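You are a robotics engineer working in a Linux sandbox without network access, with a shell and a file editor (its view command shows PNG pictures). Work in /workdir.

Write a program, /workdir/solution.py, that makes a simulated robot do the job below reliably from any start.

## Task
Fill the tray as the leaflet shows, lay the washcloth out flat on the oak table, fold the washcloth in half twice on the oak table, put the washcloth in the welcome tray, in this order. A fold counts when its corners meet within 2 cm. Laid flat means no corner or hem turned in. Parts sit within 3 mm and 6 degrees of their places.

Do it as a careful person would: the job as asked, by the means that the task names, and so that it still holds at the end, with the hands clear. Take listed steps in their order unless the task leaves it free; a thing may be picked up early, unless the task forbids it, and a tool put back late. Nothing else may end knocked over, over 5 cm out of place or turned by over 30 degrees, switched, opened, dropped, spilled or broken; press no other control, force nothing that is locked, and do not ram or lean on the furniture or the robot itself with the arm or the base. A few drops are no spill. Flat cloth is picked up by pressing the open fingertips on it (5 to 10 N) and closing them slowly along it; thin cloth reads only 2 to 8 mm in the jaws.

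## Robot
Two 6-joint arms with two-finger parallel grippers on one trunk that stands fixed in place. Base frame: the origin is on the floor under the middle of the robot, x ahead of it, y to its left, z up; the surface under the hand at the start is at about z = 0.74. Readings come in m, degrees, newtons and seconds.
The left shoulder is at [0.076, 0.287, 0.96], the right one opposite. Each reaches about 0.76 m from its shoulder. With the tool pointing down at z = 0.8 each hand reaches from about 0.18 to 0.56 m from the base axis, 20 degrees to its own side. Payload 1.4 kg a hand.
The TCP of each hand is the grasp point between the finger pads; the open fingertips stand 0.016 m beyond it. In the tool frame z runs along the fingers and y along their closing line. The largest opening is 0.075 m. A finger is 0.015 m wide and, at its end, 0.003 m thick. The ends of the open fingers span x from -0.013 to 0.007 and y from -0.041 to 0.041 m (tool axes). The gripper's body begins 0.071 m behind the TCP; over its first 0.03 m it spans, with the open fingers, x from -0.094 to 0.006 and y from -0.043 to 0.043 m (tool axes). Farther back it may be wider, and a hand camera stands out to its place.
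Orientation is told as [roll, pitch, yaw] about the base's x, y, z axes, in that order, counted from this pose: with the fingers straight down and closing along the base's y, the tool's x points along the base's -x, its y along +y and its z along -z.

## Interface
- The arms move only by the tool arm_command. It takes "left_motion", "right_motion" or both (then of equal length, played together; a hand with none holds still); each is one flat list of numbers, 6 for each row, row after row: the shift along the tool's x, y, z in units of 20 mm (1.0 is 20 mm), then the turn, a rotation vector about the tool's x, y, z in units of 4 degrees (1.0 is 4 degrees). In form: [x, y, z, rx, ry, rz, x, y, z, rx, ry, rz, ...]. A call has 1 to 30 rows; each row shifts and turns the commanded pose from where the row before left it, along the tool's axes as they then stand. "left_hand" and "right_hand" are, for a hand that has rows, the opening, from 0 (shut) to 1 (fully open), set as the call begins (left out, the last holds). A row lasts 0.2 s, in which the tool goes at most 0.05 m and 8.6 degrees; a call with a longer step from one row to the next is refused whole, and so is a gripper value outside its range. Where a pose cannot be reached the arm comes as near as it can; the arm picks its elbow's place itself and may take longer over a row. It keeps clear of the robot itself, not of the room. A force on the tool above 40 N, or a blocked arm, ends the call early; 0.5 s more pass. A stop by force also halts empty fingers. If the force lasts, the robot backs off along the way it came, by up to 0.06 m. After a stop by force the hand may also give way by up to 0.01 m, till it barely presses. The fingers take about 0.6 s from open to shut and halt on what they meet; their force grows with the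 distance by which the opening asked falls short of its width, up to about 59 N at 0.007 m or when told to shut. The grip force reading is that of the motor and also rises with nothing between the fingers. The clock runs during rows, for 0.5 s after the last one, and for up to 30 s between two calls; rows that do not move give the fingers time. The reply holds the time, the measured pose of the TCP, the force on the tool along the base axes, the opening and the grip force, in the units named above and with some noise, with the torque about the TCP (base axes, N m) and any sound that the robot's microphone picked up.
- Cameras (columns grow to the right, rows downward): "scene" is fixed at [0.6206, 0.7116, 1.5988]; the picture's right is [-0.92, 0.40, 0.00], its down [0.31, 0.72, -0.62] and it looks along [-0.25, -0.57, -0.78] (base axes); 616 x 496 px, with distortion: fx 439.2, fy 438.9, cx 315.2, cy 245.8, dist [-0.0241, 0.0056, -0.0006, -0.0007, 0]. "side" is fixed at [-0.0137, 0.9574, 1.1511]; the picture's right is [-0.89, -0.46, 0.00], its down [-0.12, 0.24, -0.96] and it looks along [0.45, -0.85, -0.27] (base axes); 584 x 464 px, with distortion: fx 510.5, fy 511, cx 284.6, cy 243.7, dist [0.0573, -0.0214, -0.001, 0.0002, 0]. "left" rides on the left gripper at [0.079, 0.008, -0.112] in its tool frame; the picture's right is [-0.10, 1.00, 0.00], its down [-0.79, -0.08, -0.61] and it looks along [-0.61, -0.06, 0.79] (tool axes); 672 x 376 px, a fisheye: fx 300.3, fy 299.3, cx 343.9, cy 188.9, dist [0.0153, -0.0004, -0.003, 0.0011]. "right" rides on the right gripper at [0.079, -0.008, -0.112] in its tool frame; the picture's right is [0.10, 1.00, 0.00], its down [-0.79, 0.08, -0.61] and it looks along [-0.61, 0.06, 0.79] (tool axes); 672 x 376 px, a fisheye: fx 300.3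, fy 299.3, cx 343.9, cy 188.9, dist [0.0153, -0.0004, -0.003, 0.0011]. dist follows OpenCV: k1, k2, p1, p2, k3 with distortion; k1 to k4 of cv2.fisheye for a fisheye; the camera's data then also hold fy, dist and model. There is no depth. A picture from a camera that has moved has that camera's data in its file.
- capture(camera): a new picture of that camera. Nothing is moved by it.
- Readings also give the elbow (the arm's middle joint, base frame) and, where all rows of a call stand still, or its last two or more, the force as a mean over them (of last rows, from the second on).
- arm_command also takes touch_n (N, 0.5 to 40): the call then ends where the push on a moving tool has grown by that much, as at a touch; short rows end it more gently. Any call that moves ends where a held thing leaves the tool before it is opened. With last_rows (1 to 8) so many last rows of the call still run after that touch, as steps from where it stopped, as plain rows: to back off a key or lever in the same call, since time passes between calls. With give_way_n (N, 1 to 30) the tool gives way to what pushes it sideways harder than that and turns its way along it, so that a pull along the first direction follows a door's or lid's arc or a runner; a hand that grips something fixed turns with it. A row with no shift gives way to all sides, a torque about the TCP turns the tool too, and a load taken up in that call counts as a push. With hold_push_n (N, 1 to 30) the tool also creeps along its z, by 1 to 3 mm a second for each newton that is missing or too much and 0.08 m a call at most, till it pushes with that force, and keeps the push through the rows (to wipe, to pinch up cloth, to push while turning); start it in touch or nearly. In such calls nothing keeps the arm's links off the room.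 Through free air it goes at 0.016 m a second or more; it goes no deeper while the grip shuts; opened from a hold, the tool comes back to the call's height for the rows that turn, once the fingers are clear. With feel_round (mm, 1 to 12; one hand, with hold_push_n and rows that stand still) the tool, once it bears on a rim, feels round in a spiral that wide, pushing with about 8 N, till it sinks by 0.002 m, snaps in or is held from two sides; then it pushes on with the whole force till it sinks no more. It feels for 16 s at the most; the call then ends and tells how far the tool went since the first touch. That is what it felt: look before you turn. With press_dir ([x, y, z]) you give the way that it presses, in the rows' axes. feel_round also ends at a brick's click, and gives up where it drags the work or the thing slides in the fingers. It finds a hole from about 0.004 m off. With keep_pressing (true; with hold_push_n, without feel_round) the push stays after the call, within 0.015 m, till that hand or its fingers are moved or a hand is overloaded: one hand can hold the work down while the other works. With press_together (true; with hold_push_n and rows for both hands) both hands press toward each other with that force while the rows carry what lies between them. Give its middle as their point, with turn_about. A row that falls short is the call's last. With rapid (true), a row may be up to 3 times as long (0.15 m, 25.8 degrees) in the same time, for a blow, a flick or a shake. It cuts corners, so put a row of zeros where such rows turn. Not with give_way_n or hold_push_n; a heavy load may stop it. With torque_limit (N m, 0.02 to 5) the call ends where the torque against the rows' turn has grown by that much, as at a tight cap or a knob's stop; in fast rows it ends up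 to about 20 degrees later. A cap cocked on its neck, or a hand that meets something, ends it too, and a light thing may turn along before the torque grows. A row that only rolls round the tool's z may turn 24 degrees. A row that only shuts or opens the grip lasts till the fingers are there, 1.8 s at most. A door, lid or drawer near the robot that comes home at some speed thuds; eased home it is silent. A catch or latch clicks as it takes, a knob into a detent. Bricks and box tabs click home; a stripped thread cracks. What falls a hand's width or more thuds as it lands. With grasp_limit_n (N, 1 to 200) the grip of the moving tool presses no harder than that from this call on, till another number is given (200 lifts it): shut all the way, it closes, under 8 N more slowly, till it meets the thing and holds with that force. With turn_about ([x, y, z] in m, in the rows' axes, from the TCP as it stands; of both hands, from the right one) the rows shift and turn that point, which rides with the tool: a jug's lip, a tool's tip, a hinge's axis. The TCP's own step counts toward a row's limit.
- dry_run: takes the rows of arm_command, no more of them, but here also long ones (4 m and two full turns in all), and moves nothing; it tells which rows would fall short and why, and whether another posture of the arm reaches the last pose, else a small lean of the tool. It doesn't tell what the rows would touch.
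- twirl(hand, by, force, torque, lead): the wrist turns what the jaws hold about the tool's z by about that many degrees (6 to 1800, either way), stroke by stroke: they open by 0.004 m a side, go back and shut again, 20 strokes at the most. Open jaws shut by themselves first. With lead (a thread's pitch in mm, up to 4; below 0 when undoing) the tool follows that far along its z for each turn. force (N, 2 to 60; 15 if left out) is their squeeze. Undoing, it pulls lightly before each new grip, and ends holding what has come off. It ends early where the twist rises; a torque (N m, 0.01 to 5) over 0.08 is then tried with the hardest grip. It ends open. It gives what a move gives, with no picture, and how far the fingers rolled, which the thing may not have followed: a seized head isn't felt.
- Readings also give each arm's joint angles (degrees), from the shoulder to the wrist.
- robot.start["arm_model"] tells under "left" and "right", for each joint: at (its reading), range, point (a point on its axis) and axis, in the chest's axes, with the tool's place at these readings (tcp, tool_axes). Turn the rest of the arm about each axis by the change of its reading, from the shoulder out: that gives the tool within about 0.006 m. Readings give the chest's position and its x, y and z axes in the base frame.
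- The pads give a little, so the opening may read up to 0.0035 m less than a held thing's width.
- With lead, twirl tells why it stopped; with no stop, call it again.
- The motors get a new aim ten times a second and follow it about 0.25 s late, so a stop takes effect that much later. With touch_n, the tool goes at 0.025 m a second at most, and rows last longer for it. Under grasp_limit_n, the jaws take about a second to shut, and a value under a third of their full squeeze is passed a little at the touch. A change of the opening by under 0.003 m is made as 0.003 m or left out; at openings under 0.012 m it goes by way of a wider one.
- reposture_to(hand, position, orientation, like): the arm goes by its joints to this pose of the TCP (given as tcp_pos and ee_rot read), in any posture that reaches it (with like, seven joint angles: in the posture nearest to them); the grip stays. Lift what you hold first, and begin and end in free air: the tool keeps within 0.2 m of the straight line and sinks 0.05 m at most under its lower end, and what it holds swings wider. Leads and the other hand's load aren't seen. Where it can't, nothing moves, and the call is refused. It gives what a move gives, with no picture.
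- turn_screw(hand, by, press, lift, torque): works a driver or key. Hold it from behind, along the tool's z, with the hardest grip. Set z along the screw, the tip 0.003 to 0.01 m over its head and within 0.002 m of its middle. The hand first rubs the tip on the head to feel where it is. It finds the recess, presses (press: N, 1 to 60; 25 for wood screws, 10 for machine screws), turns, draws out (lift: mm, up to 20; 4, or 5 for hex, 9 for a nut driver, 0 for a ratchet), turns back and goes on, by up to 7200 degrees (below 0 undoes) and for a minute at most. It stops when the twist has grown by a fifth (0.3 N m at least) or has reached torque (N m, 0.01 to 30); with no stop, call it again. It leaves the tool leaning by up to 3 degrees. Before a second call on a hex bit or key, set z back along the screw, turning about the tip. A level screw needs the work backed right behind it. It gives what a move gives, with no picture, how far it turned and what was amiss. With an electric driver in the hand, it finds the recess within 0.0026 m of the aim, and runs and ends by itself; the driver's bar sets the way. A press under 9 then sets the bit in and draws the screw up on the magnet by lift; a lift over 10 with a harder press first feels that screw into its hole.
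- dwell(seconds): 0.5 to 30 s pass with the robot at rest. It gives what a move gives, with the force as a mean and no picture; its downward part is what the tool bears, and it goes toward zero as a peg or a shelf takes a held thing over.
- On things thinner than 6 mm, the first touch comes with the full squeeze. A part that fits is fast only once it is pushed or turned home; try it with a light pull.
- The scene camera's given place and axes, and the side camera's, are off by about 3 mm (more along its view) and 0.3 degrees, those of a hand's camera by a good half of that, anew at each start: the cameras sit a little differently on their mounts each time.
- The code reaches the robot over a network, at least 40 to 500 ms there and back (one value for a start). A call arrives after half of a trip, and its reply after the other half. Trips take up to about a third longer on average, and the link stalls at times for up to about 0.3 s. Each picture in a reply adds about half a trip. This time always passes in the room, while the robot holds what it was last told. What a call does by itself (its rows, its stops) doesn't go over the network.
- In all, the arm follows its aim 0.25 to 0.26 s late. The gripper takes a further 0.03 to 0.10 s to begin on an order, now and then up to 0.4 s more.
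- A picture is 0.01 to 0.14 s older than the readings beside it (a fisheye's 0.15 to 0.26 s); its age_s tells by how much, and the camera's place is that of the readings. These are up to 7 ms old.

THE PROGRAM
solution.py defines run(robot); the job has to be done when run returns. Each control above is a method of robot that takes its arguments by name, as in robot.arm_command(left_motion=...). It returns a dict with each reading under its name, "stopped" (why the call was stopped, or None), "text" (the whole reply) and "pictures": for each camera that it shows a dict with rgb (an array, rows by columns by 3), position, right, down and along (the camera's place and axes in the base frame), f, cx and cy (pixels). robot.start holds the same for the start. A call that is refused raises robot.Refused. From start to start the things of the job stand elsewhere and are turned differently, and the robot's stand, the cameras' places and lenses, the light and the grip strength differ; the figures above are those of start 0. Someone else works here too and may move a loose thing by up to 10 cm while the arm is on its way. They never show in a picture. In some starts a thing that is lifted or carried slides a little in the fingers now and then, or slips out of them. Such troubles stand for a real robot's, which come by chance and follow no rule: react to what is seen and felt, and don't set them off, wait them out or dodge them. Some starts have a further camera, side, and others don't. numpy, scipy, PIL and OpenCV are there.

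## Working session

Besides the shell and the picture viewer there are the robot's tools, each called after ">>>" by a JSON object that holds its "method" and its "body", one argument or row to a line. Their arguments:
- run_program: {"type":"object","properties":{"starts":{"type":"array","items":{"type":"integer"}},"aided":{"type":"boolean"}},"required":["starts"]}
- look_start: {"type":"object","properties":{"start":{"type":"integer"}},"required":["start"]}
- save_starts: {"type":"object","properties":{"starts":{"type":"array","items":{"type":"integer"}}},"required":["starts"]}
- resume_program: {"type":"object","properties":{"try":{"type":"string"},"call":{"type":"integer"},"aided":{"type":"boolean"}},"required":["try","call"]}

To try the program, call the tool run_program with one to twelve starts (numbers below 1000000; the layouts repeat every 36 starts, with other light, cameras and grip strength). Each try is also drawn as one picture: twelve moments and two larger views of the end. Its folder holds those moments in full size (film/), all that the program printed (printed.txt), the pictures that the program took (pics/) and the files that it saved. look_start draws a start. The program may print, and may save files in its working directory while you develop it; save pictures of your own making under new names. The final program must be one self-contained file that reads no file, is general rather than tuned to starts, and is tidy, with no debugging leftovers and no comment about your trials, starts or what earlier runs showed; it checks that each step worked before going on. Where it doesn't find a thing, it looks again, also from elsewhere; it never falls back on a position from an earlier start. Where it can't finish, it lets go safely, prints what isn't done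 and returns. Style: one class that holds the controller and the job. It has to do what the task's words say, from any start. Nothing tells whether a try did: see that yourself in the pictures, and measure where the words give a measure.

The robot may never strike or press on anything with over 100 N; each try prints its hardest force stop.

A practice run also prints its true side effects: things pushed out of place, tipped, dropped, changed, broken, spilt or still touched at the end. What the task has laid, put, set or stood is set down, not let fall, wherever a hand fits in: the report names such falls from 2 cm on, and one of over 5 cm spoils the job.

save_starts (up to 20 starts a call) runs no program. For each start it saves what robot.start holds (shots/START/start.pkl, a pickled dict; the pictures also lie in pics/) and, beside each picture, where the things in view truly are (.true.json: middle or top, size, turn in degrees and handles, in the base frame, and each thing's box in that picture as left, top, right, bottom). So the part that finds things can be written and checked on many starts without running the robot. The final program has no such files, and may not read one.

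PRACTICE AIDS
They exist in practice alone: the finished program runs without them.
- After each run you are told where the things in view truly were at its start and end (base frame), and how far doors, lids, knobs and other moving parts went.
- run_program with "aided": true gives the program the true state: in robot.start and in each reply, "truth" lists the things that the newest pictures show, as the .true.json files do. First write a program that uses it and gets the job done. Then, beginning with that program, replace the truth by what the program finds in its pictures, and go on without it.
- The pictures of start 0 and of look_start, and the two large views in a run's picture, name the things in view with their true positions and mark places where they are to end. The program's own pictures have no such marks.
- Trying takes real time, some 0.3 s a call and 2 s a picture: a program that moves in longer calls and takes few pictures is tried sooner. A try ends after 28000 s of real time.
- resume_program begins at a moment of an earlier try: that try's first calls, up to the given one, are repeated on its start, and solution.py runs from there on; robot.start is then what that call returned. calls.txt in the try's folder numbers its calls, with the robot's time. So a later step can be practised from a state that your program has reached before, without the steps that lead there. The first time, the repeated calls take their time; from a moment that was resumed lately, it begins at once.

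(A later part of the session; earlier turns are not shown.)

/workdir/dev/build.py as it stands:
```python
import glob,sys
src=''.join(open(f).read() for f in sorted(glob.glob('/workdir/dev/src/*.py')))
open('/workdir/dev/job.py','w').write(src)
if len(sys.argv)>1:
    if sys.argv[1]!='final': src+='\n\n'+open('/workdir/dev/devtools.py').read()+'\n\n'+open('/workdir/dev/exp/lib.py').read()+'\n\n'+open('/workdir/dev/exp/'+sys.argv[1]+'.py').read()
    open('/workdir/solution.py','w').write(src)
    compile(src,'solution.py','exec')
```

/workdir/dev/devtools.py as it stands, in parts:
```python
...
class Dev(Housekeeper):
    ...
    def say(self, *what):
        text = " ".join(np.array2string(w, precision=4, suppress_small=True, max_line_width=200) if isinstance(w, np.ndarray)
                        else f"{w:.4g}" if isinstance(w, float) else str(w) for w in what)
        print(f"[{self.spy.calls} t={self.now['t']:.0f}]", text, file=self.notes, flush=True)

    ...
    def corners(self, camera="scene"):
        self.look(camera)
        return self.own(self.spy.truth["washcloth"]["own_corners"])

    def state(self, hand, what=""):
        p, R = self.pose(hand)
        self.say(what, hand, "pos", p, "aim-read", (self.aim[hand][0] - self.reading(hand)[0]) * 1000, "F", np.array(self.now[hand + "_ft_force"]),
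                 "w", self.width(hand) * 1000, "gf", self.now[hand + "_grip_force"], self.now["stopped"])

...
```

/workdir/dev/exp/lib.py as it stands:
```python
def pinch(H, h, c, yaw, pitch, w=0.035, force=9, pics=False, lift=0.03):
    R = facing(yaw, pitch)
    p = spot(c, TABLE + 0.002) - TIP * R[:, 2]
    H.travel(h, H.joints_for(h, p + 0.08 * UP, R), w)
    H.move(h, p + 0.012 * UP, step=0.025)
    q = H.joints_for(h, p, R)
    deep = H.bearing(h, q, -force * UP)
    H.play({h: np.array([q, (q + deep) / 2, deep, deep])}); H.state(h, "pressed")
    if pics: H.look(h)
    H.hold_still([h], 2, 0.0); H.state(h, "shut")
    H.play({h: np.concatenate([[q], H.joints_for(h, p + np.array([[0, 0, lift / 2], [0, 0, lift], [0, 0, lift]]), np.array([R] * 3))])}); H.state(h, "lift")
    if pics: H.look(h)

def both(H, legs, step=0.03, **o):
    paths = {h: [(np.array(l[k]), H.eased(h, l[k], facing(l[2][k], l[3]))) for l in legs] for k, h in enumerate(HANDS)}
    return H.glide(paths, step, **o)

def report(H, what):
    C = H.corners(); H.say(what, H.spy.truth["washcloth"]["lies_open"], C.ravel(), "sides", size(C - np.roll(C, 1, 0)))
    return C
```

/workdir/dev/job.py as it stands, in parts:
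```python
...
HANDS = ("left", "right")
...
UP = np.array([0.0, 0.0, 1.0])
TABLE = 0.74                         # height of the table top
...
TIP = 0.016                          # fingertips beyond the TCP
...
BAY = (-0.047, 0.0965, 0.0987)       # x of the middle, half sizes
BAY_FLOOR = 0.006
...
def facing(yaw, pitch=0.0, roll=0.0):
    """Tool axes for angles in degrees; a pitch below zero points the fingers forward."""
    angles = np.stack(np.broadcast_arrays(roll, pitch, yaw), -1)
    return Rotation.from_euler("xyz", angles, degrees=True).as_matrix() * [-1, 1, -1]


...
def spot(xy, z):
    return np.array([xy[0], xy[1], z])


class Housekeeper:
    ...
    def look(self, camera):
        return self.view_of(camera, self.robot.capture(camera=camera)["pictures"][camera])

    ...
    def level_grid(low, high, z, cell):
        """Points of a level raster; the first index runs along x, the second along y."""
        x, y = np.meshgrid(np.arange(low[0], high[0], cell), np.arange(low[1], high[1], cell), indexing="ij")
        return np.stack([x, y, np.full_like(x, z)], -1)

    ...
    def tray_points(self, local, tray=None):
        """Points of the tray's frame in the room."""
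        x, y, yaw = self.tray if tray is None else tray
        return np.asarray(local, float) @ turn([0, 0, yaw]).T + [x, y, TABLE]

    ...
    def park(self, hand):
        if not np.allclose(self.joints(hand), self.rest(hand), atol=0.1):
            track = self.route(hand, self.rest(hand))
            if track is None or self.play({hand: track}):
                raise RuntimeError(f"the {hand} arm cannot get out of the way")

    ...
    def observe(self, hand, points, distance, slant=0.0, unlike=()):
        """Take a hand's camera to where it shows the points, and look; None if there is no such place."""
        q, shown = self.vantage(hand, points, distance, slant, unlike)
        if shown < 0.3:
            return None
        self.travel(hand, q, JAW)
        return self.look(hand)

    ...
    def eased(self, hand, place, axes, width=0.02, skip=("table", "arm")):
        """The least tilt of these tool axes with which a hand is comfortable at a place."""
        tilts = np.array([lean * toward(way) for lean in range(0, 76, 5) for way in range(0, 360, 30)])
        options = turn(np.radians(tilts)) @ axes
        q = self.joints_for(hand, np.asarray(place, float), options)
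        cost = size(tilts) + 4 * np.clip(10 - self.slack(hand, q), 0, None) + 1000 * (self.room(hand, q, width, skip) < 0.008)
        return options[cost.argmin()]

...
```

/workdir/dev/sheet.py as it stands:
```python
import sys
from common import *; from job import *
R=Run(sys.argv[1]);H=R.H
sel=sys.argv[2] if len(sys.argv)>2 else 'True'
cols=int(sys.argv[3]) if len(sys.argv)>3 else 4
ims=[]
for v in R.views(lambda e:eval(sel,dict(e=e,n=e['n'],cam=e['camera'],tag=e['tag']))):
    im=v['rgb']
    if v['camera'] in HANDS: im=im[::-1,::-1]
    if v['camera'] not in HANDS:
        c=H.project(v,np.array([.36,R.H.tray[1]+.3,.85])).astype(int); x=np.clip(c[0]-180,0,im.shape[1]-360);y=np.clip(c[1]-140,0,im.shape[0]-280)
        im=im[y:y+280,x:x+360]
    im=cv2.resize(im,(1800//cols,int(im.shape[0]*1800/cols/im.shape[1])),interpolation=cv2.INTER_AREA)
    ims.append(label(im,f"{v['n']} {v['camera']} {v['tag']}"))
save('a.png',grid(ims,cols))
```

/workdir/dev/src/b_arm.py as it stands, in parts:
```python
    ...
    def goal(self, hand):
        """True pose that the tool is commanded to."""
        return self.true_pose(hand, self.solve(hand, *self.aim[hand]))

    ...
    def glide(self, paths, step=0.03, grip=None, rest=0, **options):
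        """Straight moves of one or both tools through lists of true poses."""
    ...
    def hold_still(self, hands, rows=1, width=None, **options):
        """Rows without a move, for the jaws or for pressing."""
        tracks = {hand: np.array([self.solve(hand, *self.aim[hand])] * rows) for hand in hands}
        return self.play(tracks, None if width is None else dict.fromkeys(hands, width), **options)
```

View /workdir/v/a.png

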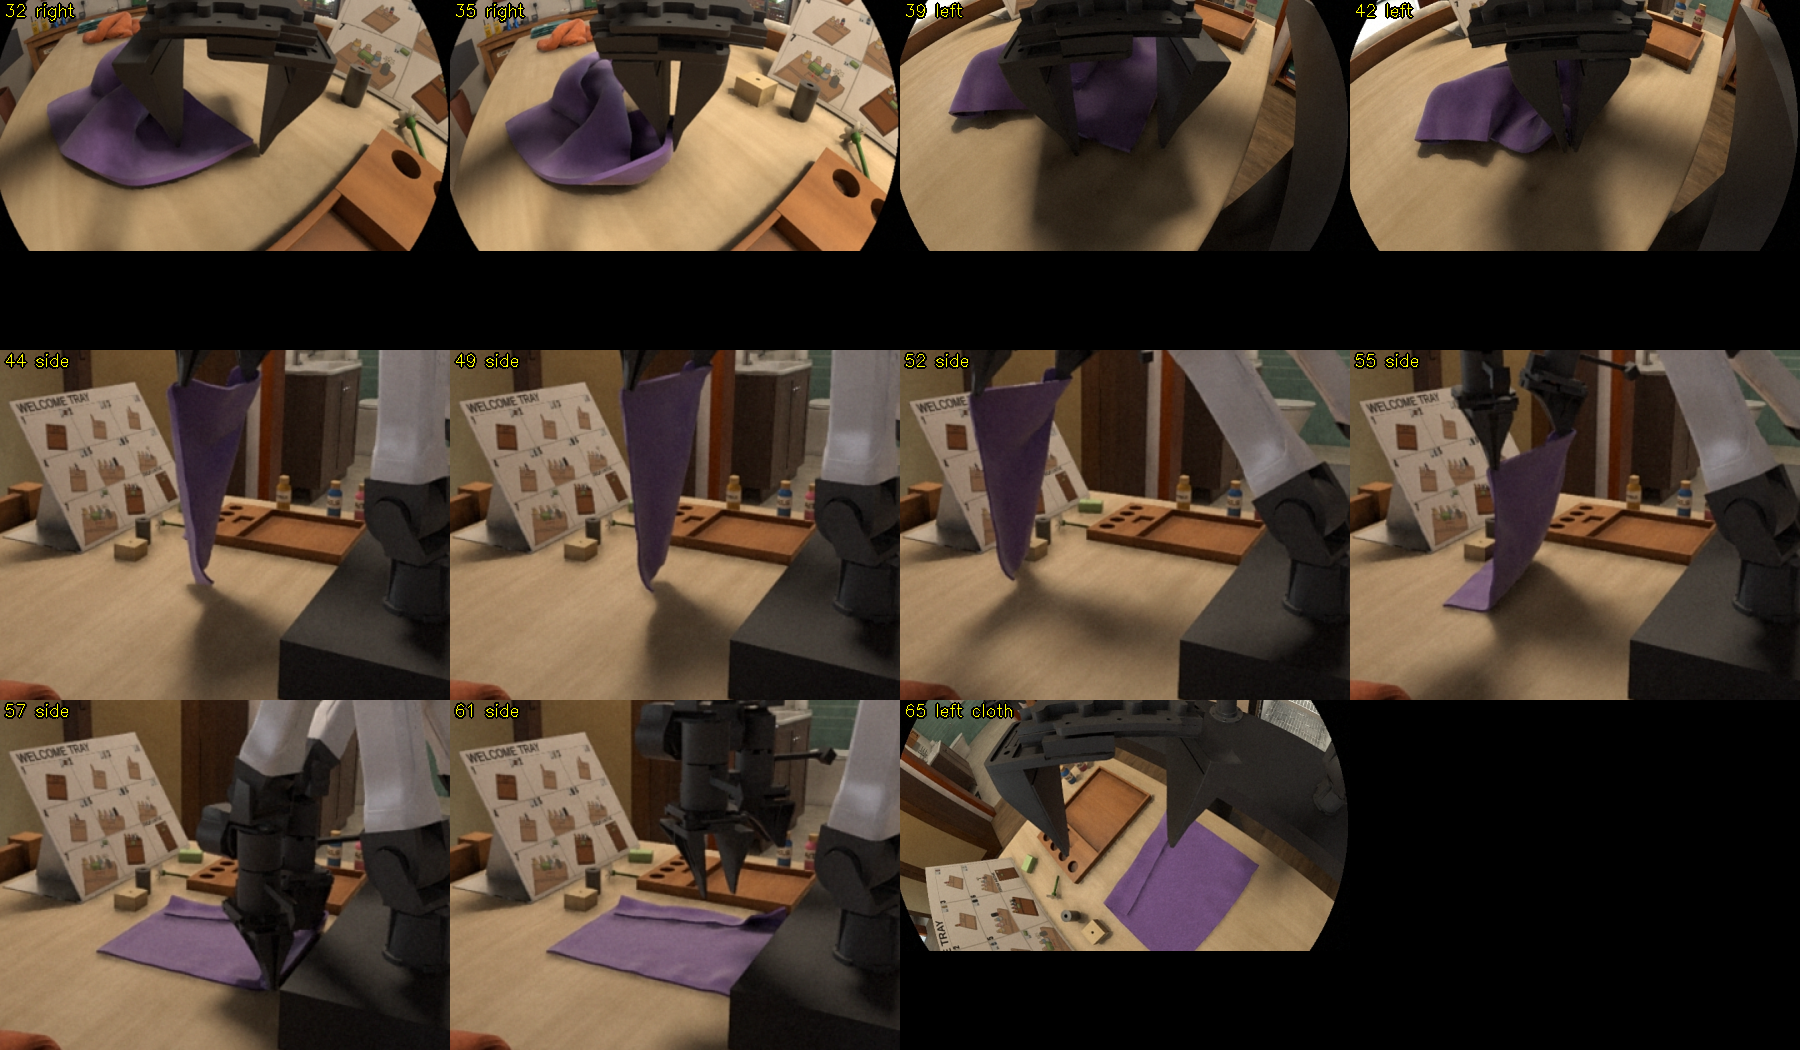

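```bash
cd /workdir/dev; cat > exp/c3.py <<'E'
RESUME = ("010_start0", 42)
def experiment(H):
    y0 = 0.115
    def leg(x, z, half, yl=-45, yr=-40, pitch=0): return ([x, y0 + half, z], [x, y0 - half, z], (yl, yr), pitch)
    both(H, [([0.28, 0.18, 0.92], [0.38, 0.02, 0.92], (-20, 10), 0), leg(0.36, 1.08, 0.11)], rest=1, grip=0.0); H.state("left"); H.state("right")
    both(H, [leg(0.36, 1.08, 0.127)], step=0.01, rest=2); H.state("left"); H.state("right")
    both(H, [leg(0.52, 1.06, 0.122)], step=0.02, rest=4); H.look("side"); report(H, "far")
    both(H, [leg(0.49, 1.025, 0.122), leg(0.42, 0.97, 0.122), leg(0.30, 0.87, 0.122), leg(0.25, 0.80, 0.122), leg(0.235, 0.762, 0.122)], step=0.025); report(H, "laid")
    H.hold_still(HANDS, 1, 0.06)
    both(H, [leg(0.24, 0.9, 0.14)]); H.look("side"); report(H, "free")
    H.park("right")
    H.tag = "cloth"
    H.observe("left", H.level_grid((0.2, -0.04), (0.53, 0.29), TABLE, 0.08), 0.4, 0)
E
python3 build.py c3
```

```text
(no output)
```

>>> {"method": "resume_program", "body": {
  "try": "010_start0",
  "call": 42,
  "aided": true
}}

```text
start 0: the program ran to its end; ended at 124 s after 14 calls; force stops 0; side effects: none; picture: runs/011_start0/film.png
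truly, at the start (base frame, m): monoi flask middle [0.43, -0.341, 0.779], turned -104.0 degrees; lotion flask middle [0.261, -0.349, 0.779], turned 59.0 degrees; bath salts flask middle [0.318, -0.346, 0.779], turned 75.0 degrees; guest soap middle [0.608, -0.24, 0.752], turned -160.0 degrees; bud vase middle [0.591, -0.013, 0.764], turned -142.0 degrees; tiare flower middle [0.58, -0.112, 0.751], turned 138.0 degrees; washcloth middle [0.373, 0.149, 0.758], its own corners [[0.385, 0.245, 0.743], [0.411, 0.144, 0.743], [0.427, -0.003, 0.754], [0.255, 0.192, 0.743]], 38% lying open; oak table top [0.525, 0.375, 0.74], turned -90.0 degrees; welcome tray top [0.333, -0.175, 0.746], turned -90.0 degrees; welcome tray middle [0.38, -0.175, 0.751], turned -90.0 degrees; flower block middle [0.575, 0.055, 0.754], turned -90.0 degrees
truly, at the end (base frame, m): monoi flask middle [0.43, -0.341, 0.779], turned -104.0 degrees; lotion flask middle [0.261, -0.349, 0.779], turned 59.0 degrees; bath salts flask middle [0.318, -0.346, 0.779], turned 75.0 degrees; guest soap middle [0.608, -0.24, 0.752], turned -160.0 degrees; bud vase middle [0.591, -0.013, 0.764], turned -142.0 degrees; tiare flower middle [0.58, -0.112, 0.751], turned 138.0 degrees; washcloth middle [0.37, 0.102, 0.743], its own corners [[0.518, 0.246, 0.743], [0.506, -0.051, 0.743], [0.22, -0.036, 0.743], [0.228, 0.248, 0.743]], 98% lying open; oak table top [0.525, 0.375, 0.74], turned -90.0 degrees; welcome tray top [0.333, -0.175, 0.746], turned -90.0 degrees; flower block middle [0.575, 0.055, 0.754], turned -90.0 degrees; welcome tray middle [0.38, -0.175, 0.751], turned -90.0 degrees
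cpu 0.9 t 123.7 calls 56
```

```bash
cd /workdir/dev; cat ../runs/011_*/notes.txt | cut -c1-300; python3 sheet.py 011 'cam!="scene"' 4; tail -3 ../runs/011*/calls.txt
```

```text
[43 t=101]  left pos [0.3593 0.2228 1.0815] aim-read [ 0.621   2.231  -1.4936] F [-1.3  0.1 -0.9] w 3.6 gf 6.5 None
[43 t=101]  right pos [0.359  0.0055 1.0775] aim-read [ 0.9315 -0.6189  2.713 ] F [-1.1 -0.9 -2. ] w 3.2 gf 59.1 None
[44 t=103]  left pos [0.3604 0.2409 1.0787] aim-read [-0.3971  1.1079  1.3959] F [ 1.2 -0.3  0.5] w 3.6 gf 6.5 None
[44 t=103]  right pos [ 0.3604 -0.01    1.0816] aim-read [-0.5196 -1.985  -1.7517] F [-1.7 -0.9 -1.4] w 3.2 gf 58.5 None
[47 t=106] far 0.18 [ 0.4729  0.2336  0.787   0.5658 -0.0384  0.785   0.5232 -0.0069  1.049   0.5209  0.2401  1.048 ] sides [0.2655 0.2875 0.2693 0.2471]
[49 t=112] laid 0.93 [ 0.5099  0.2402  0.743   0.4936 -0.0566  0.743   0.2402 -0.0018  0.757   0.2299  0.2404  0.754 ] sides [0.2802 0.2973 0.2596 0.2424]
[53 t=116] free 0.98 [ 0.5099  0.2402  0.743   0.4946 -0.0566  0.743   0.2088 -0.0384  0.743   0.22    0.2455  0.743 ] sides [0.29   0.2972 0.2864 0.2841]
54 120.4 s arm_command
55 123.7 s arm_command
56 124.0 s capture
```

```bash
cd /workdir/dev; cat >> exp/lib.py <<'E'

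def top(H, c=(0.37, 0.1), half=0.16):
    H.park("right"); H.tag = "cloth"
    H.observe("left", H.level_grid(np.array(c) - half, np.array(c) + half + 0.001, TABLE, half / 2), 0.33, 0); H.tag = ""
E
cat > exp/f1.py <<'E'
RESUME = ("011_start0", 56)
def experiment(H):
    C = H.corners()
    src = {"left": C[3], "right": C[2]}; dst = {"left": C[0], "right": C[1]}
    side = {"left": -1, "right": 1}
    P = {}
    for h in HANDS:
        P[h] = src[h] + [0.022, side[h] * 0.018, 0]
        pinch(H, h, P[h], 90 * side[h], 0, 0.06, pics=True, lift=0.015)
    paths = {}
    for h in HANDS:
        end = dst[h] + [-0.022, side[h] * 0.018, 0]
        pts = [P[h] + s * (end - P[h]) for s in (0.1, 0.3, 0.5, 0.7, 0.9, 1.0, 1.0)]
        pts = [spot(p, TABLE + TIP + z) for p, z in zip(pts, (0.05, 0.095, 0.11, 0.09, 0.05, 0.02, 0.008))]
        paths[h] = [(p, H.eased(h, p, facing(90 * side[h]))) for p in pts]
    H.glide({h: paths[h][:3] for h in HANDS}, 0.02); H.look("side")
    H.glide({h: paths[h][3:] for h in HANDS}, 0.02); H.look("side"); H.state("left"); H.state("right"); report(H, "over"); H.look("left"); H.look("right")
    H.hold_still(HANDS, 1, 0.05); H.look("left"); H.look("right")
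    H.glide({h: [(paths[h][-1][0] + 0.1 * UP, None)] for h in HANDS}, 0.02); H.look("side"); C = report(H, "folded")
    H.say("miss", (C[3] - C[0]) * 1000, (C[2] - C[1]) * 1000)
    top(H)
E
python3 build.py f1
```

```text
(no output)
```

>>> {"method": "resume_program", "body": {
  "try": "011_start0",
  "call": 56,
  "aided": true
}}

```text
start 0: the program ran to its end; ended at 159 s after 25 calls; force stops 0; side effects: face cloth is still touched; picture: runs/012_start0/film.png
truly, at the start (base frame, m): monoi flask middle [0.43, -0.341, 0.779], turned -104.0 degrees; lotion flask middle [0.261, -0.349, 0.779], turned 59.0 degrees; bath salts flask middle [0.318, -0.346, 0.779], turned 75.0 degrees; guest soap middle [0.608, -0.24, 0.752], turned -160.0 degrees; bud vase middle [0.591, -0.013, 0.764], turned -142.0 degrees; tiare flower middle [0.58, -0.112, 0.751], turned 138.0 degrees; washcloth middle [0.373, 0.149, 0.758], its own corners [[0.385, 0.245, 0.743], [0.411, 0.144, 0.743], [0.427, -0.003, 0.754], [0.255, 0.192, 0.743]], 38% lying open; oak table top [0.525, 0.375, 0.74], turned -90.0 degrees; welcome tray top [0.333, -0.175, 0.746], turned -90.0 degrees; welcome tray middle [0.38, -0.175, 0.751], turned -90.0 degrees; flower block middle [0.575, 0.055, 0.754], turned -90.0 degrees
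truly, at the end (base frame, m): monoi flask middle [0.43, -0.341, 0.779], turned -104.0 degrees; lotion flask middle [0.261, -0.349, 0.779], turned 59.0 degrees; bath salts flask middle [0.318, -0.346, 0.779], turned 75.0 degrees; guest soap middle [0.608, -0.24, 0.752], turned -160.0 degrees; bud vase middle [0.591, -0.013, 0.764], turned -142.0 degrees; tiare flower middle [0.58, -0.112, 0.751], turned 138.0 degrees; washcloth middle [0.442, 0.101, 0.747], its own corners [[0.496, 0.253, 0.743], [0.474, -0.044, 0.742], [0.498, -0.06, 0.767], [0.503, 0.212, 0.787]], 54% lying open; oak table top [0.525, 0.375, 0.74], turned -90.0 degrees; welcome tray top [0.333, -0.175, 0.746], turned -90.0 degrees; flower block middle [0.575, 0.055, 0.754], turned -90.0 degrees; welcome tray middle [0.38, -0.175, 0.751], turned -90.0 degrees; leaflet middle [0.754, -0.125, 0.873], turned -90.0 degrees; orange t-shirt middle [0.412, 0.599, 0.766], its own corners (two of the hem, then the upper outer ends) [[0.43, 0.591, 0.741], [0.396, 0.65, 0.741], [0.374, 0.686, 0.745], [0.479, 0.526, 0.741]], the middle of its top edge [0.412, 0.714, 0.741], 24% lying open
Traceback (most recent call last):
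  File "solution.py", line 826, in run
    experiment(keeper)
    ~~~~~~~~~~^^^^^^^^
  File "solution.py", line 877, in experiment
    H.glide({h: [(paths[h][-1][0] + 0.1 * UP, None)] for h in HANDS}, 0.02); H.look("side"); C = report(H, "folded")
    ~~~~~~~^^^^^^^^^^^^^^^^^^^^^^^^^^^^^^^^^^^^^^^^^^^^^^^^^^^^^^^^^^^^^^^^
  File "solution.py", line 273, in glide
    raise RuntimeError(f"a straight move is beyond the {hand} arm")
RuntimeError: a straight move is beyond the right arm

cpu 0.9 t 157.8 calls 81
```

```bash
cd /workdir/dev; cat ../runs/012_*/notes.txt | cut -c1-300; python3 sheet.py 012 'cam!="scene"' 4; tail -1 ../runs/012*/calls.txt
```

```text
[60 t=130] pressed left pos [0.2403 0.2281 0.7572] aim-read [-6.4342 -2.0071 -5.4546] F [-0.3  0.6  5.8] w 60 gf 0.1 None
[62 t=133] shut left pos [0.2445 0.2258 0.7575] aim-read [-10.9342   0.3929  -5.7546] F [-0.5 -0.7  4.9] w 4 gf 58.6 None
[63 t=135] lift left pos [0.2451 0.2279 0.7741] aim-read [-3.3806 -0.3266 -1.1396] F [ 0.4  0.2 -1.7] w 4 gf 58.8 None
[67 t=143] pressed right pos [ 0.2311 -0.0187  0.7581] aim-read [ -6.0548  -9.1884 -15.0486] F [-1.1  0.9  8.5] w 59.6 gf 0.1 None
[69 t=146] shut right pos [ 0.2393 -0.0188  0.7581] aim-read [-14.6548  -9.2884 -14.8486] F [ 1.2 -0.6  8.7] w 8.4 gf 34 None
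[70 t=148] lift right pos [ 0.2331 -0.0198  0.7713] aim-read [-2.4726 -0.8142  1.7536] F [ 1.6  2.1 -1.4] w 4 gf 59.5 None
[75 t=154]  left pos [0.4902 0.2194 0.7706] aim-read [-2.7129  2.9137 -6.7397] F [-0.6  0.4  1. ] w 4 gf 58.9 None
[75 t=154]  right pos [ 0.4755 -0.0326  0.7686] aim-read [-3.2813 -6.3173 -4.8797] F [-4.4 -2.3  1.3] w 4 gf 59 None
[76 t=154] over 0.44 [ 0.4841  0.2515  0.743   0.4848 -0.0445  0.743   0.4627 -0.0513  0.757   0.4858  0.2295  0.756 ] sides [0.0256 0.296  0.027  0.2817]
81 158.6 s capture
```

View /workdir/v/a.png

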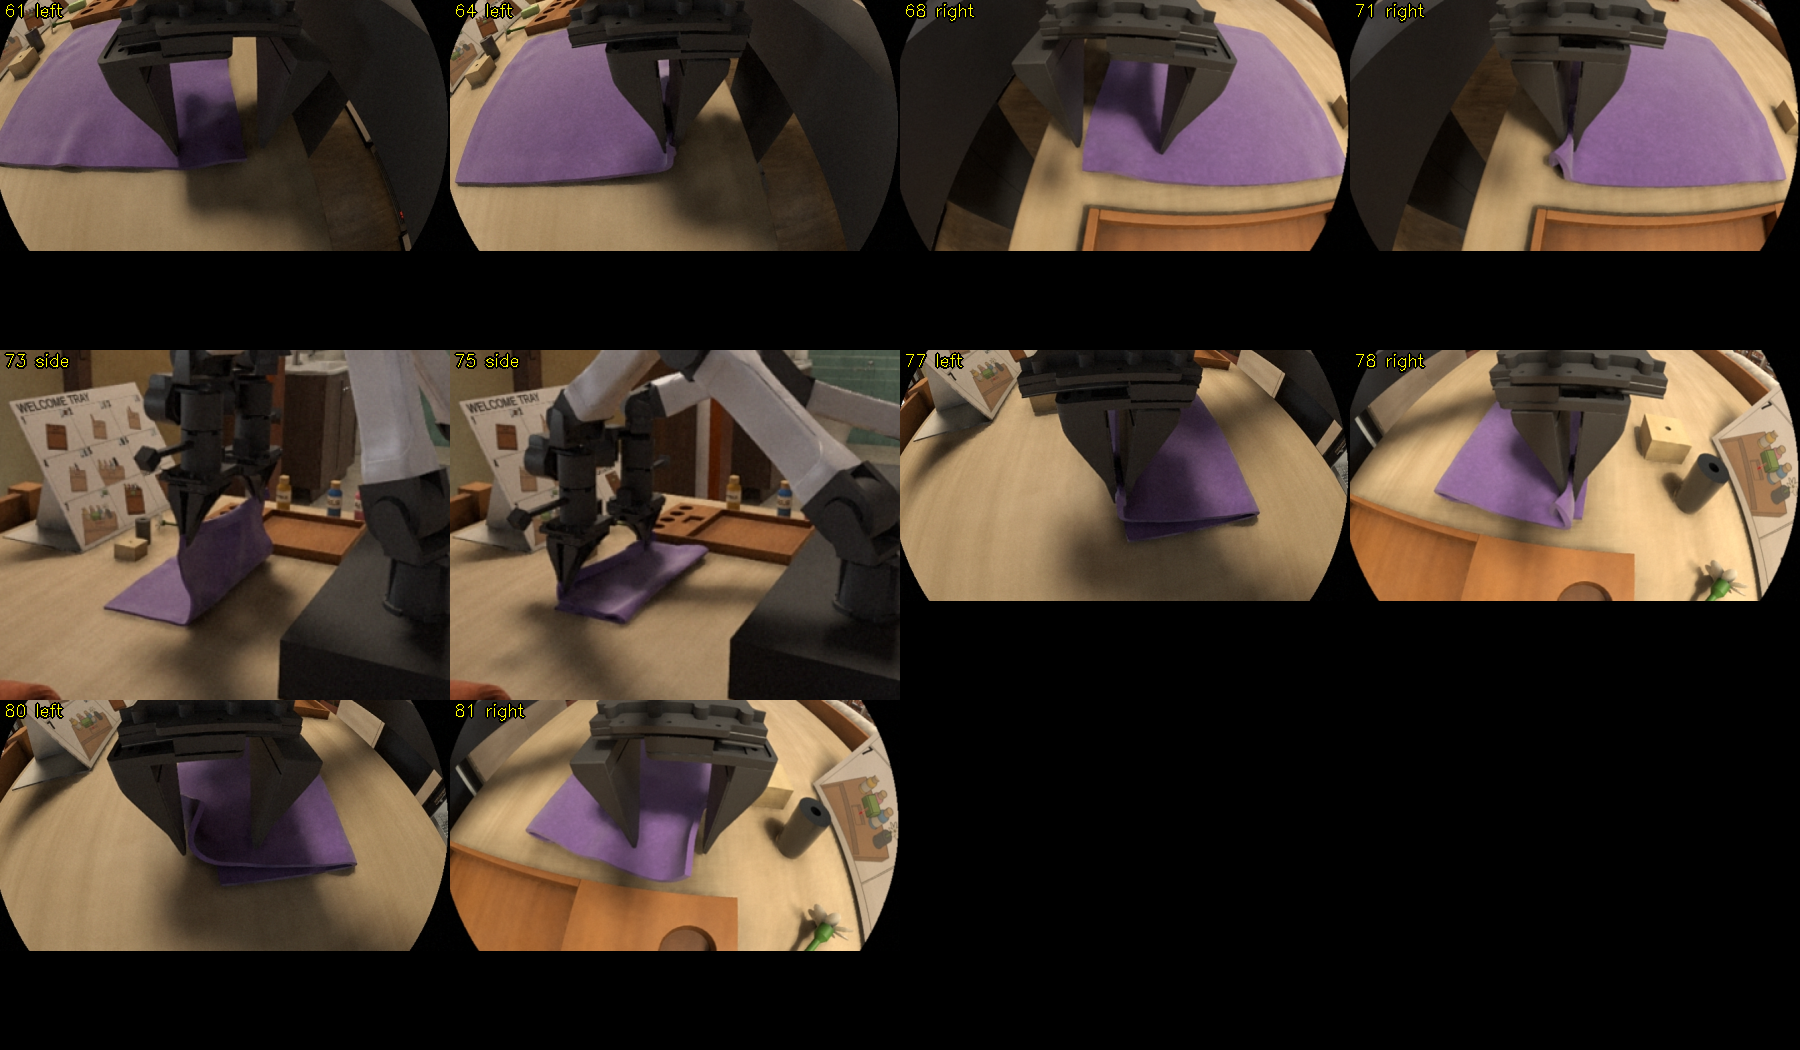

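```bash
cd /workdir/dev; cat > exp/f2.py <<'E'
RESUME = ("011_start0", 56)
def up(H, hands, dz):
    H.glide({h: [(H.goal(h)[0] + dz * UP, H.eased(h, H.goal(h)[0] + dz * UP, H.goal(h)[1]))] for h in hands}, 0.02)

def experiment(H):
    C = H.corners()
    src = {"left": C[3], "right": C[2]}
    side = {"left": -1, "right": 1}
    P = {}
    for h in HANDS:
        P[h] = src[h] + [0.017, side[h] * 0.018, 0]
        pinch(H, h, P[h], 90 * side[h], 0, 0.048, lift=0.015)
    C = report(H, "pinched"); dst = {"left": C[0], "right": C[1]}
    paths = {}
    for h in HANDS:
        end = dst[h] + [-0.035, side[h] * 0.018, 0]
        pts = [P[h] + s * (end - P[h]) for s in (0.1, 0.3, 0.5, 0.7, 0.9, 1.0, 1.0)]
        pts = [spot(p, TABLE + TIP + z) for p, z in zip(pts, (0.045, 0.085, 0.10, 0.085, 0.05, 0.025, 0.014))]
        paths[h] = [(p, H.eased(h, p, facing(90 * side[h]))) for p in pts]
    H.glide(paths, 0.02); H.state("left"); H.state("right"); report(H, "over"); H.look("left"); H.look("right")
    H.hold_still(HANDS, 1, 0.04)
    up(H, HANDS, 0.1); H.look("side"); C = report(H, "folded")
    H.say("miss", (C[3] - C[0]) * 1000, (C[2] - C[1]) * 1000)
    H.park("right")
    h = "left"
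    mid = (C[3] + C[0]) / 2 - [0.07, 0, 0]
    pinch(H, h, mid - [0, 0.022, 0], 0, 0, 0.06, pics=True, lift=0.015)
    C = report(H, "pinched")
    start = H.goal(h)[0]; end = (C[2] + C[1]) / 2 - [0.07, -0.04, 0]
    pts = [start + s * (end - start) for s in (0.1, 0.3, 0.5, 0.7, 0.9, 1.0, 1.0)]
    pts = [spot(p, TABLE + TIP + z) for p, z in zip(pts, (0.045, 0.085, 0.10, 0.085, 0.055, 0.03, 0.02))]
    path = [(p, H.eased(h, p, facing(0, 0, 35 * s))) for p, s in zip(pts, (0, 0.2, 0.4, 0.7, 1, 1, 1))]
    H.glide({h: path[:3]}, 0.02); H.look("side")
    H.glide({h: path[3:]}, 0.02); H.state(h); report(H, "over"); H.look(h); H.look("side")
    H.hold_still([h], 1, 0.04); H.look(h)
    up(H, [h], 0.1); H.look("side"); C = report(H, "folded")
    H.say("miss", (C - C.mean(0)).ravel() * 1000)
    top(H, (0.41, 0.02), 0.1)
E
python3 build.py f2
```

```text
(no output)
```

>>> {"method": "resume_program", "body": {
  "try": "011_start0",
  "call": 56,
  "aided": true
}}

```text
start 0: the program ran to its end; ended at 188 s after 42 calls; force stops 0; side effects: none; picture: runs/013_start0/film.png
truly, at the start (base frame, m): monoi flask middle [0.43, -0.341, 0.779], turned -104.0 degrees; lotion flask middle [0.261, -0.349, 0.779], turned 59.0 degrees; bath salts flask middle [0.318, -0.346, 0.779], turned 75.0 degrees; guest soap middle [0.608, -0.24, 0.752], turned -160.0 degrees; bud vase middle [0.591, -0.013, 0.764], turned -142.0 degrees; tiare flower middle [0.58, -0.112, 0.751], turned 138.0 degrees; washcloth middle [0.373, 0.149, 0.758], its own corners [[0.385, 0.245, 0.743], [0.411, 0.144, 0.743], [0.427, -0.003, 0.754], [0.255, 0.192, 0.743]], 38% lying open; oak table top [0.525, 0.375, 0.74], turned -90.0 degrees; welcome tray top [0.333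, -0.175, 0.746], turned -90.0 degrees; welcome tray middle [0.38, -0.175, 0.751], turned -90.0 degrees; flower block middle [0.575, 0.055, 0.754], turned -90.0 degrees
truly, at the end (base frame, m): monoi flask middle [0.43, -0.341, 0.779], turned -104.0 degrees; lotion flask middle [0.261, -0.349, 0.779], turned 59.0 degrees; bath salts flask middle [0.318, -0.346, 0.779], turned 75.0 degrees; guest soap middle [0.608, -0.24, 0.752], turned -160.0 degrees; bud vase middle [0.591, -0.013, 0.764], turned -142.0 degrees; tiare flower middle [0.58, -0.112, 0.751], turned 138.0 degrees; washcloth middle [0.43, 0.029, 0.753], its own corners [[0.5, -0.037, 0.767], [0.493, -0.037, 0.743], [0.5, -0.039, 0.748], [0.496, -0.051, 0.753]], 27% lying open; oak table top [0.525, 0.375, 0.74], turned -90.0 degrees; welcome tray top [0.333, -0.175, 0.746], turned -90.0 degrees; flower block middle [0.575, 0.055, 0.754], turned -90.0 degrees; welcome tray middle [0.38, -0.175, 0.751], turned -90.0 degrees
cpu 1.2 t 187.6 calls 98
```

```bash
cd /workdir/dev; cat ../runs/013_*/notes.txt | cut -c1-300; python3 sheet.py 013 'cam!="scene"' 4; tail -1 ../runs/013*/calls.txt
```

```text
[60 t=130] pressed left pos [0.2353 0.2281 0.7571] aim-read [-6.1547 -2.0585 -5.092 ] F [-0.2  0.5  6.1] w 48 gf 0.1 None
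[61 t=132] shut left pos [0.2373 0.2269 0.7572] aim-read [-8.3547 -0.7585 -5.292 ] F [0.2 0.4 5.2] w 3.6 gf 58.7 None
[62 t=134] lift left pos [0.237  0.2286 0.7742] aim-read [-0.0495 -1.1692 -1.1963] F [-0.2 -0.4 -1.4] w 3.6 gf 59.2 None
[65 t=142] pressed right pos [ 0.2262 -0.0192  0.7582] aim-read [ -5.9326  -8.7434 -14.9813] F [-0.3  1.1 11.8] w 47.6 gf 0.1 None
[66 t=144] shut right pos [ 0.2334 -0.0186  0.7587] aim-read [-13.4326  -9.4434 -15.2813] F [ 1.  -1.4  8.2] w 4 gf 58.6 None
[67 t=146] lift right pos [ 0.23   -0.0202  0.7714] aim-read [-4.3814 -0.4123  1.8017] F [-0.4  0.6 -0.2] w 4 gf 59.3 None
[68 t=146] pinched 0.93 [ 0.4969  0.2404  0.743   0.4806 -0.0545  0.743   0.2228 -0.0406  0.766   0.233   0.2443  0.759 ] sides [0.2645 0.2953 0.2593 0.2852]
[69 t=151]  left pos [0.4608 0.2222 0.7729] aim-read [ 0.9808  0.2376 -2.9399] F [-0.1 -0.4  0.4] w 3.6 gf 58.6 None
[69 t=151]  right pos [ 0.446  -0.0341  0.7721] aim-read [-0.6537 -2.619  -2.1493] F [2.6 1.8 0.7] w 4 gf 58.9 None
[70 t=151] over 0.51 [ 0.4969  0.2394  0.743   0.4796 -0.0555  0.743   0.4366 -0.054   0.767   0.4559  0.2368  0.758 ] sides [0.0438 0.2953 0.0493 0.2916]
[76 t=156] folded 0.52 [ 0.4969  0.2394  0.743   0.4806 -0.0555  0.743   0.4876 -0.0585  0.752   0.4899  0.2354  0.761 ] sides [0.0197 0.2953 0.0118 0.2941]
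[76 t=156] miss [-7.0444 -3.9214 18.    ] [ 6.966  -3.0782  9.    ]
[80 t=167] pressed left pos [0.425  0.2153 0.7585] aim-read [ -9.1432   2.9394 -18.9668] F [-0.5  0.3  8. ] w 59.6 gf 0.1 None
[82 t=170] shut left pos [0.4248 0.2093 0.7583] aim-read [ -8.9432   9.0394 -18.7668] F [ 1.5 -1.2  8.6] w 8 gf 50.2 None
[83 t=172] lift left pos [0.4226 0.2118 0.7691] aim-read [0.8696 3.773  3.8899] F [ 0.4 -0.4 -1.3] w 7.6 gf 49.3 None
[85 t=172] pinched 0.47 [ 0.4771  0.2496  0.745   0.4818 -0.0425  0.743   0.4888 -0.0446  0.752   0.474   0.2406  0.771 ] sides [0.0277 0.2921 0.0116 0.2862]
[88 t=178]  left pos [ 0.4152 -0.0032  0.7813] aim-read [ 0.0101 -0.3709 -5.2863] F [-4.5  5.1  0.9] w 7.2 gf 46.5 None
[89 t=178] over 0.25 [ 0.4827  0.0365  0.785   0.4818 -0.0425  0.743   0.4888 -0.0446  0.751   0.4735  0.0226  0.802 ] sides [0.0238 0.0895 0.0108 0.0857]
[96 t=184] folded 0.27 [ 0.4888 -0.0426  0.767   0.4818 -0.0425  0.743   0.4888 -0.0446  0.748   0.4846 -0.0565  0.753 ] sides [0.0202 0.025  0.0088 0.0136]
[96 t=184] miss [ 2.7946  3.969  14.25   -4.2049  4.0473 -9.75    2.7722  1.9691 -4.75   -1.3619 -9.9854  0.25  ]
98 187.9 s capture
```

View /workdir/v/a.png

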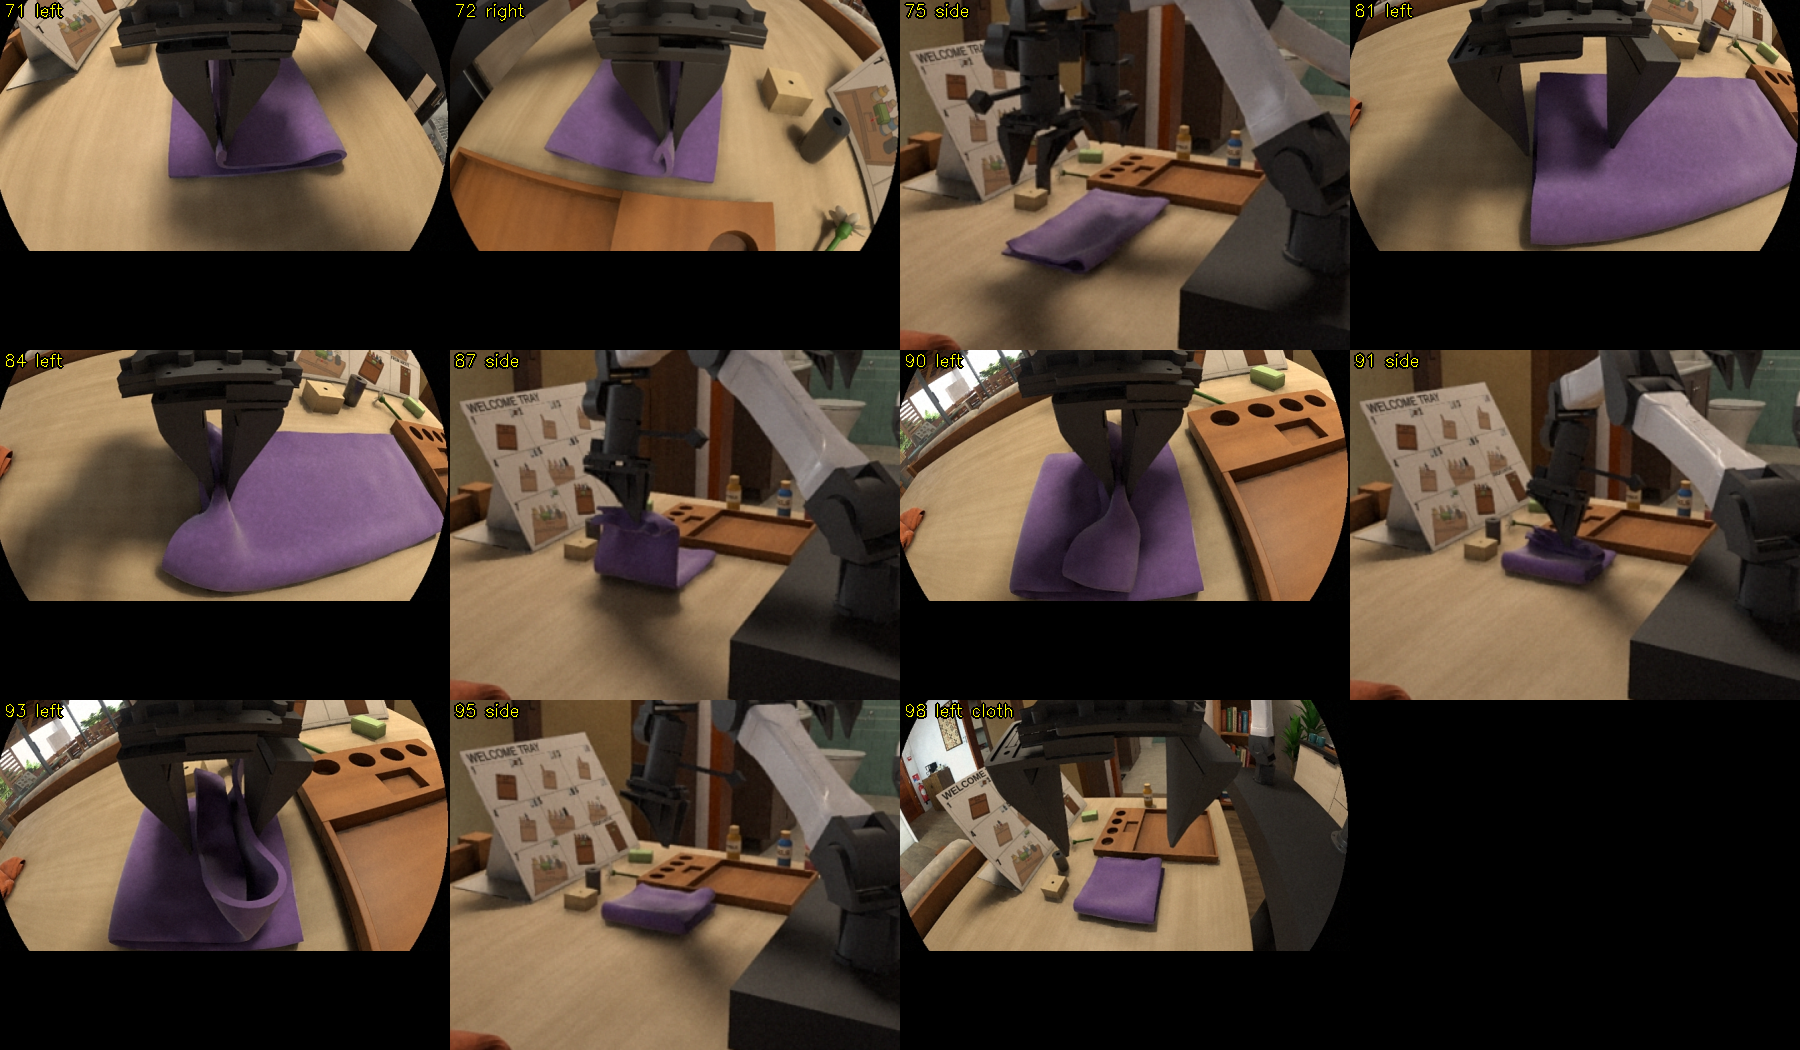

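```bash
cd /workdir/dev; cat >> exp/lib.py <<'E'

def up(H, hands, dz, shift=(0, 0, 0)):
    H.glide({h: [(H.goal(h)[0] + dz * UP + shift, H.eased(h, H.goal(h)[0] + dz * UP + shift, H.goal(h)[1]))] for h in hands}, 0.02)
E
cat > exp/p1.py <<'E'
RESUME = ("013_start0", 98)
def experiment(H):
    C = H.corners(); h = "left"
    c = C.mean(0)
    pinch(H, h, c + [-0.065, 0.02, 0], 0, -5, 0.075, pics=True, lift=0.015)
    C = report(H, "pinched")
    bay = H.tray_points([BAY[0], 0, BAY_FLOOR + TIP])
    p0 = H.goal(h)[0]
    pts = [p0 + [0, 0.0, 0.07], p0 + [-0.02, -0.02, 0.15], bay + [0, 0.06, 0.14], bay + [0, 0.03, 0.10], bay + [0, -0.01, 0.04], bay + [0, -0.03, 0.008]]
    path = [(p, H.eased(h, p, facing(0))) for p in pts]
    H.glide({h: path[:3]}, 0.02); H.look("side"); H.look(h); report(H, "hang")
    H.glide({h: path[3:]}, 0.015); H.look("side"); H.look(h); report(H, "in")
    H.hold_still([h], 1, 0.06); H.look(h)
    up(H, [h], 0.1, (0, -0.01, 0)); H.look("side"); C = report(H, "free")
    H.say("miss", (C - C.mean(0)).ravel() * 1000, "bay", bay)
    top(H, bay[:2], 0.1)
E
python3 build.py p1
```

```text
(no output)
```

>>> {"method": "resume_program", "body": {
  "try": "013_start0",
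  "call": 98,
  "aided": true
}}

```text
start 0: the program ran to its end; ended at 221 s after 24 calls; force stops 0; side effects: none; picture: runs/014_start0/film.png
truly, at the start (base frame, m): monoi flask middle [0.43, -0.341, 0.779], turned -104.0 degrees; lotion flask middle [0.261, -0.349, 0.779], turned 59.0 degrees; bath salts flask middle [0.318, -0.346, 0.779], turned 75.0 degrees; guest soap middle [0.608, -0.24, 0.752], turned -160.0 degrees; bud vase middle [0.591, -0.013, 0.764], turned -142.0 degrees; tiare flower middle [0.58, -0.112, 0.751], turned 138.0 degrees; washcloth middle [0.373, 0.149, 0.758], its own corners [[0.385, 0.245, 0.743], [0.411, 0.144, 0.743], [0.427, -0.003, 0.754], [0.255, 0.192, 0.743]], 38% lying open; oak table top [0.525, 0.375, 0.74], turned -90.0 degrees; welcome tray top [0.333, -0.175, 0.746], turned -90.0 degrees; welcome tray middle [0.38, -0.175, 0.751], turned -90.0 degrees; flower block middle [0.575, 0.055, 0.754], turned -90.0 degrees
truly, at the end (base frame, m): monoi flask middle [0.43, -0.341, 0.779], turned -104.0 degrees; lotion flask middle [0.261, -0.349, 0.779], turned 59.0 degrees; bath salts flask middle [0.318, -0.346, 0.779], turned 75.0 degrees; guest soap middle [0.608, -0.24, 0.752], turned -160.0 degrees; bud vase middle [0.591, -0.013, 0.764], turned -142.0 degrees; tiare flower middle [0.58, -0.112, 0.751], turned 138.0 degrees; washcloth middle [0.336, -0.163, 0.759], its own corners [[0.41, -0.228, 0.765], [0.427, -0.119, 0.763], [0.394, -0.259, 0.749], [0.4, -0.252, 0.755]], 31% lying open; oak table top [0.525, 0.375, 0.74], turned -90.0 degrees; welcome tray top [0.333, -0.175, 0.746], turned -90.0 degrees; welcome tray middle [0.38, -0.175, 0.751], turned -90.0 degrees
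cpu 0.9 t 220.1 calls 122
```

```bash
cd /workdir/dev; cat ../runs/014_*/notes.txt | cut -c1-300; python3 sheet.py 014 'cam!="scene"' 5; tail -1 ../runs/014*/calls.txt
```

```text
[102 t=194] pressed left pos [ 0.4208 -0.0254  0.7628] aim-read [-13.4167  12.6786 -35.4642] F [-1.7 -0.4  9.3] w 74.8 gf 0.1 None
[104 t=197] shut left pos [ 0.4186 -0.0112  0.765 ] aim-read [-10.9167  -1.9214 -37.2642] F [ 1.9  0.7 11.6] w 9.6 gf 55.2 None
[105 t=199] lift left pos [ 0.42   -0.0156  0.7722] aim-read [ -0.3886 -11.1271   1.063 ] F [0.5 0.4 0.2] w 9.6 gf 54.8 None
[107 t=199] pinched 0.23 [ 0.491  -0.0186  0.8     0.4857 -0.0485  0.743   0.4758 -0.0414  0.76    0.4647 -0.0463  0.763 ] sides [0.0532 0.0646 0.0209 0.0124]
[111 t=204] hang 0.15 [ 0.3981 -0.1015  0.922   0.4168 -0.1298  0.765   0.3837 -0.1384  0.887   0.3716 -0.1443  0.89  ] sides [0.0596 0.1606 0.1267 0.0137]
[115 t=208] in 0.26 [ 0.393  -0.1985  0.803   0.4168 -0.1278  0.765   0.3756 -0.2353  0.781   0.3646 -0.2402  0.782 ] sides [0.0547 0.0837 0.1163 0.0121]
[120 t=214] free 0.31 [ 0.3966 -0.2325  0.765   0.4149 -0.1237  0.763   0.3803 -0.2634  0.749   0.3864 -0.2564  0.755 ] sides [0.0279 0.1103 0.1445 0.011 ]
[120 t=214] miss [  2.0987 -13.5244   7.      20.3183  95.2784   5.     -14.2475 -44.3432  -9.      -8.1695 -37.4109  -3.    ] bay [ 0.3202 -0.1787  0.762 ]
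122 220.4 s capture
```

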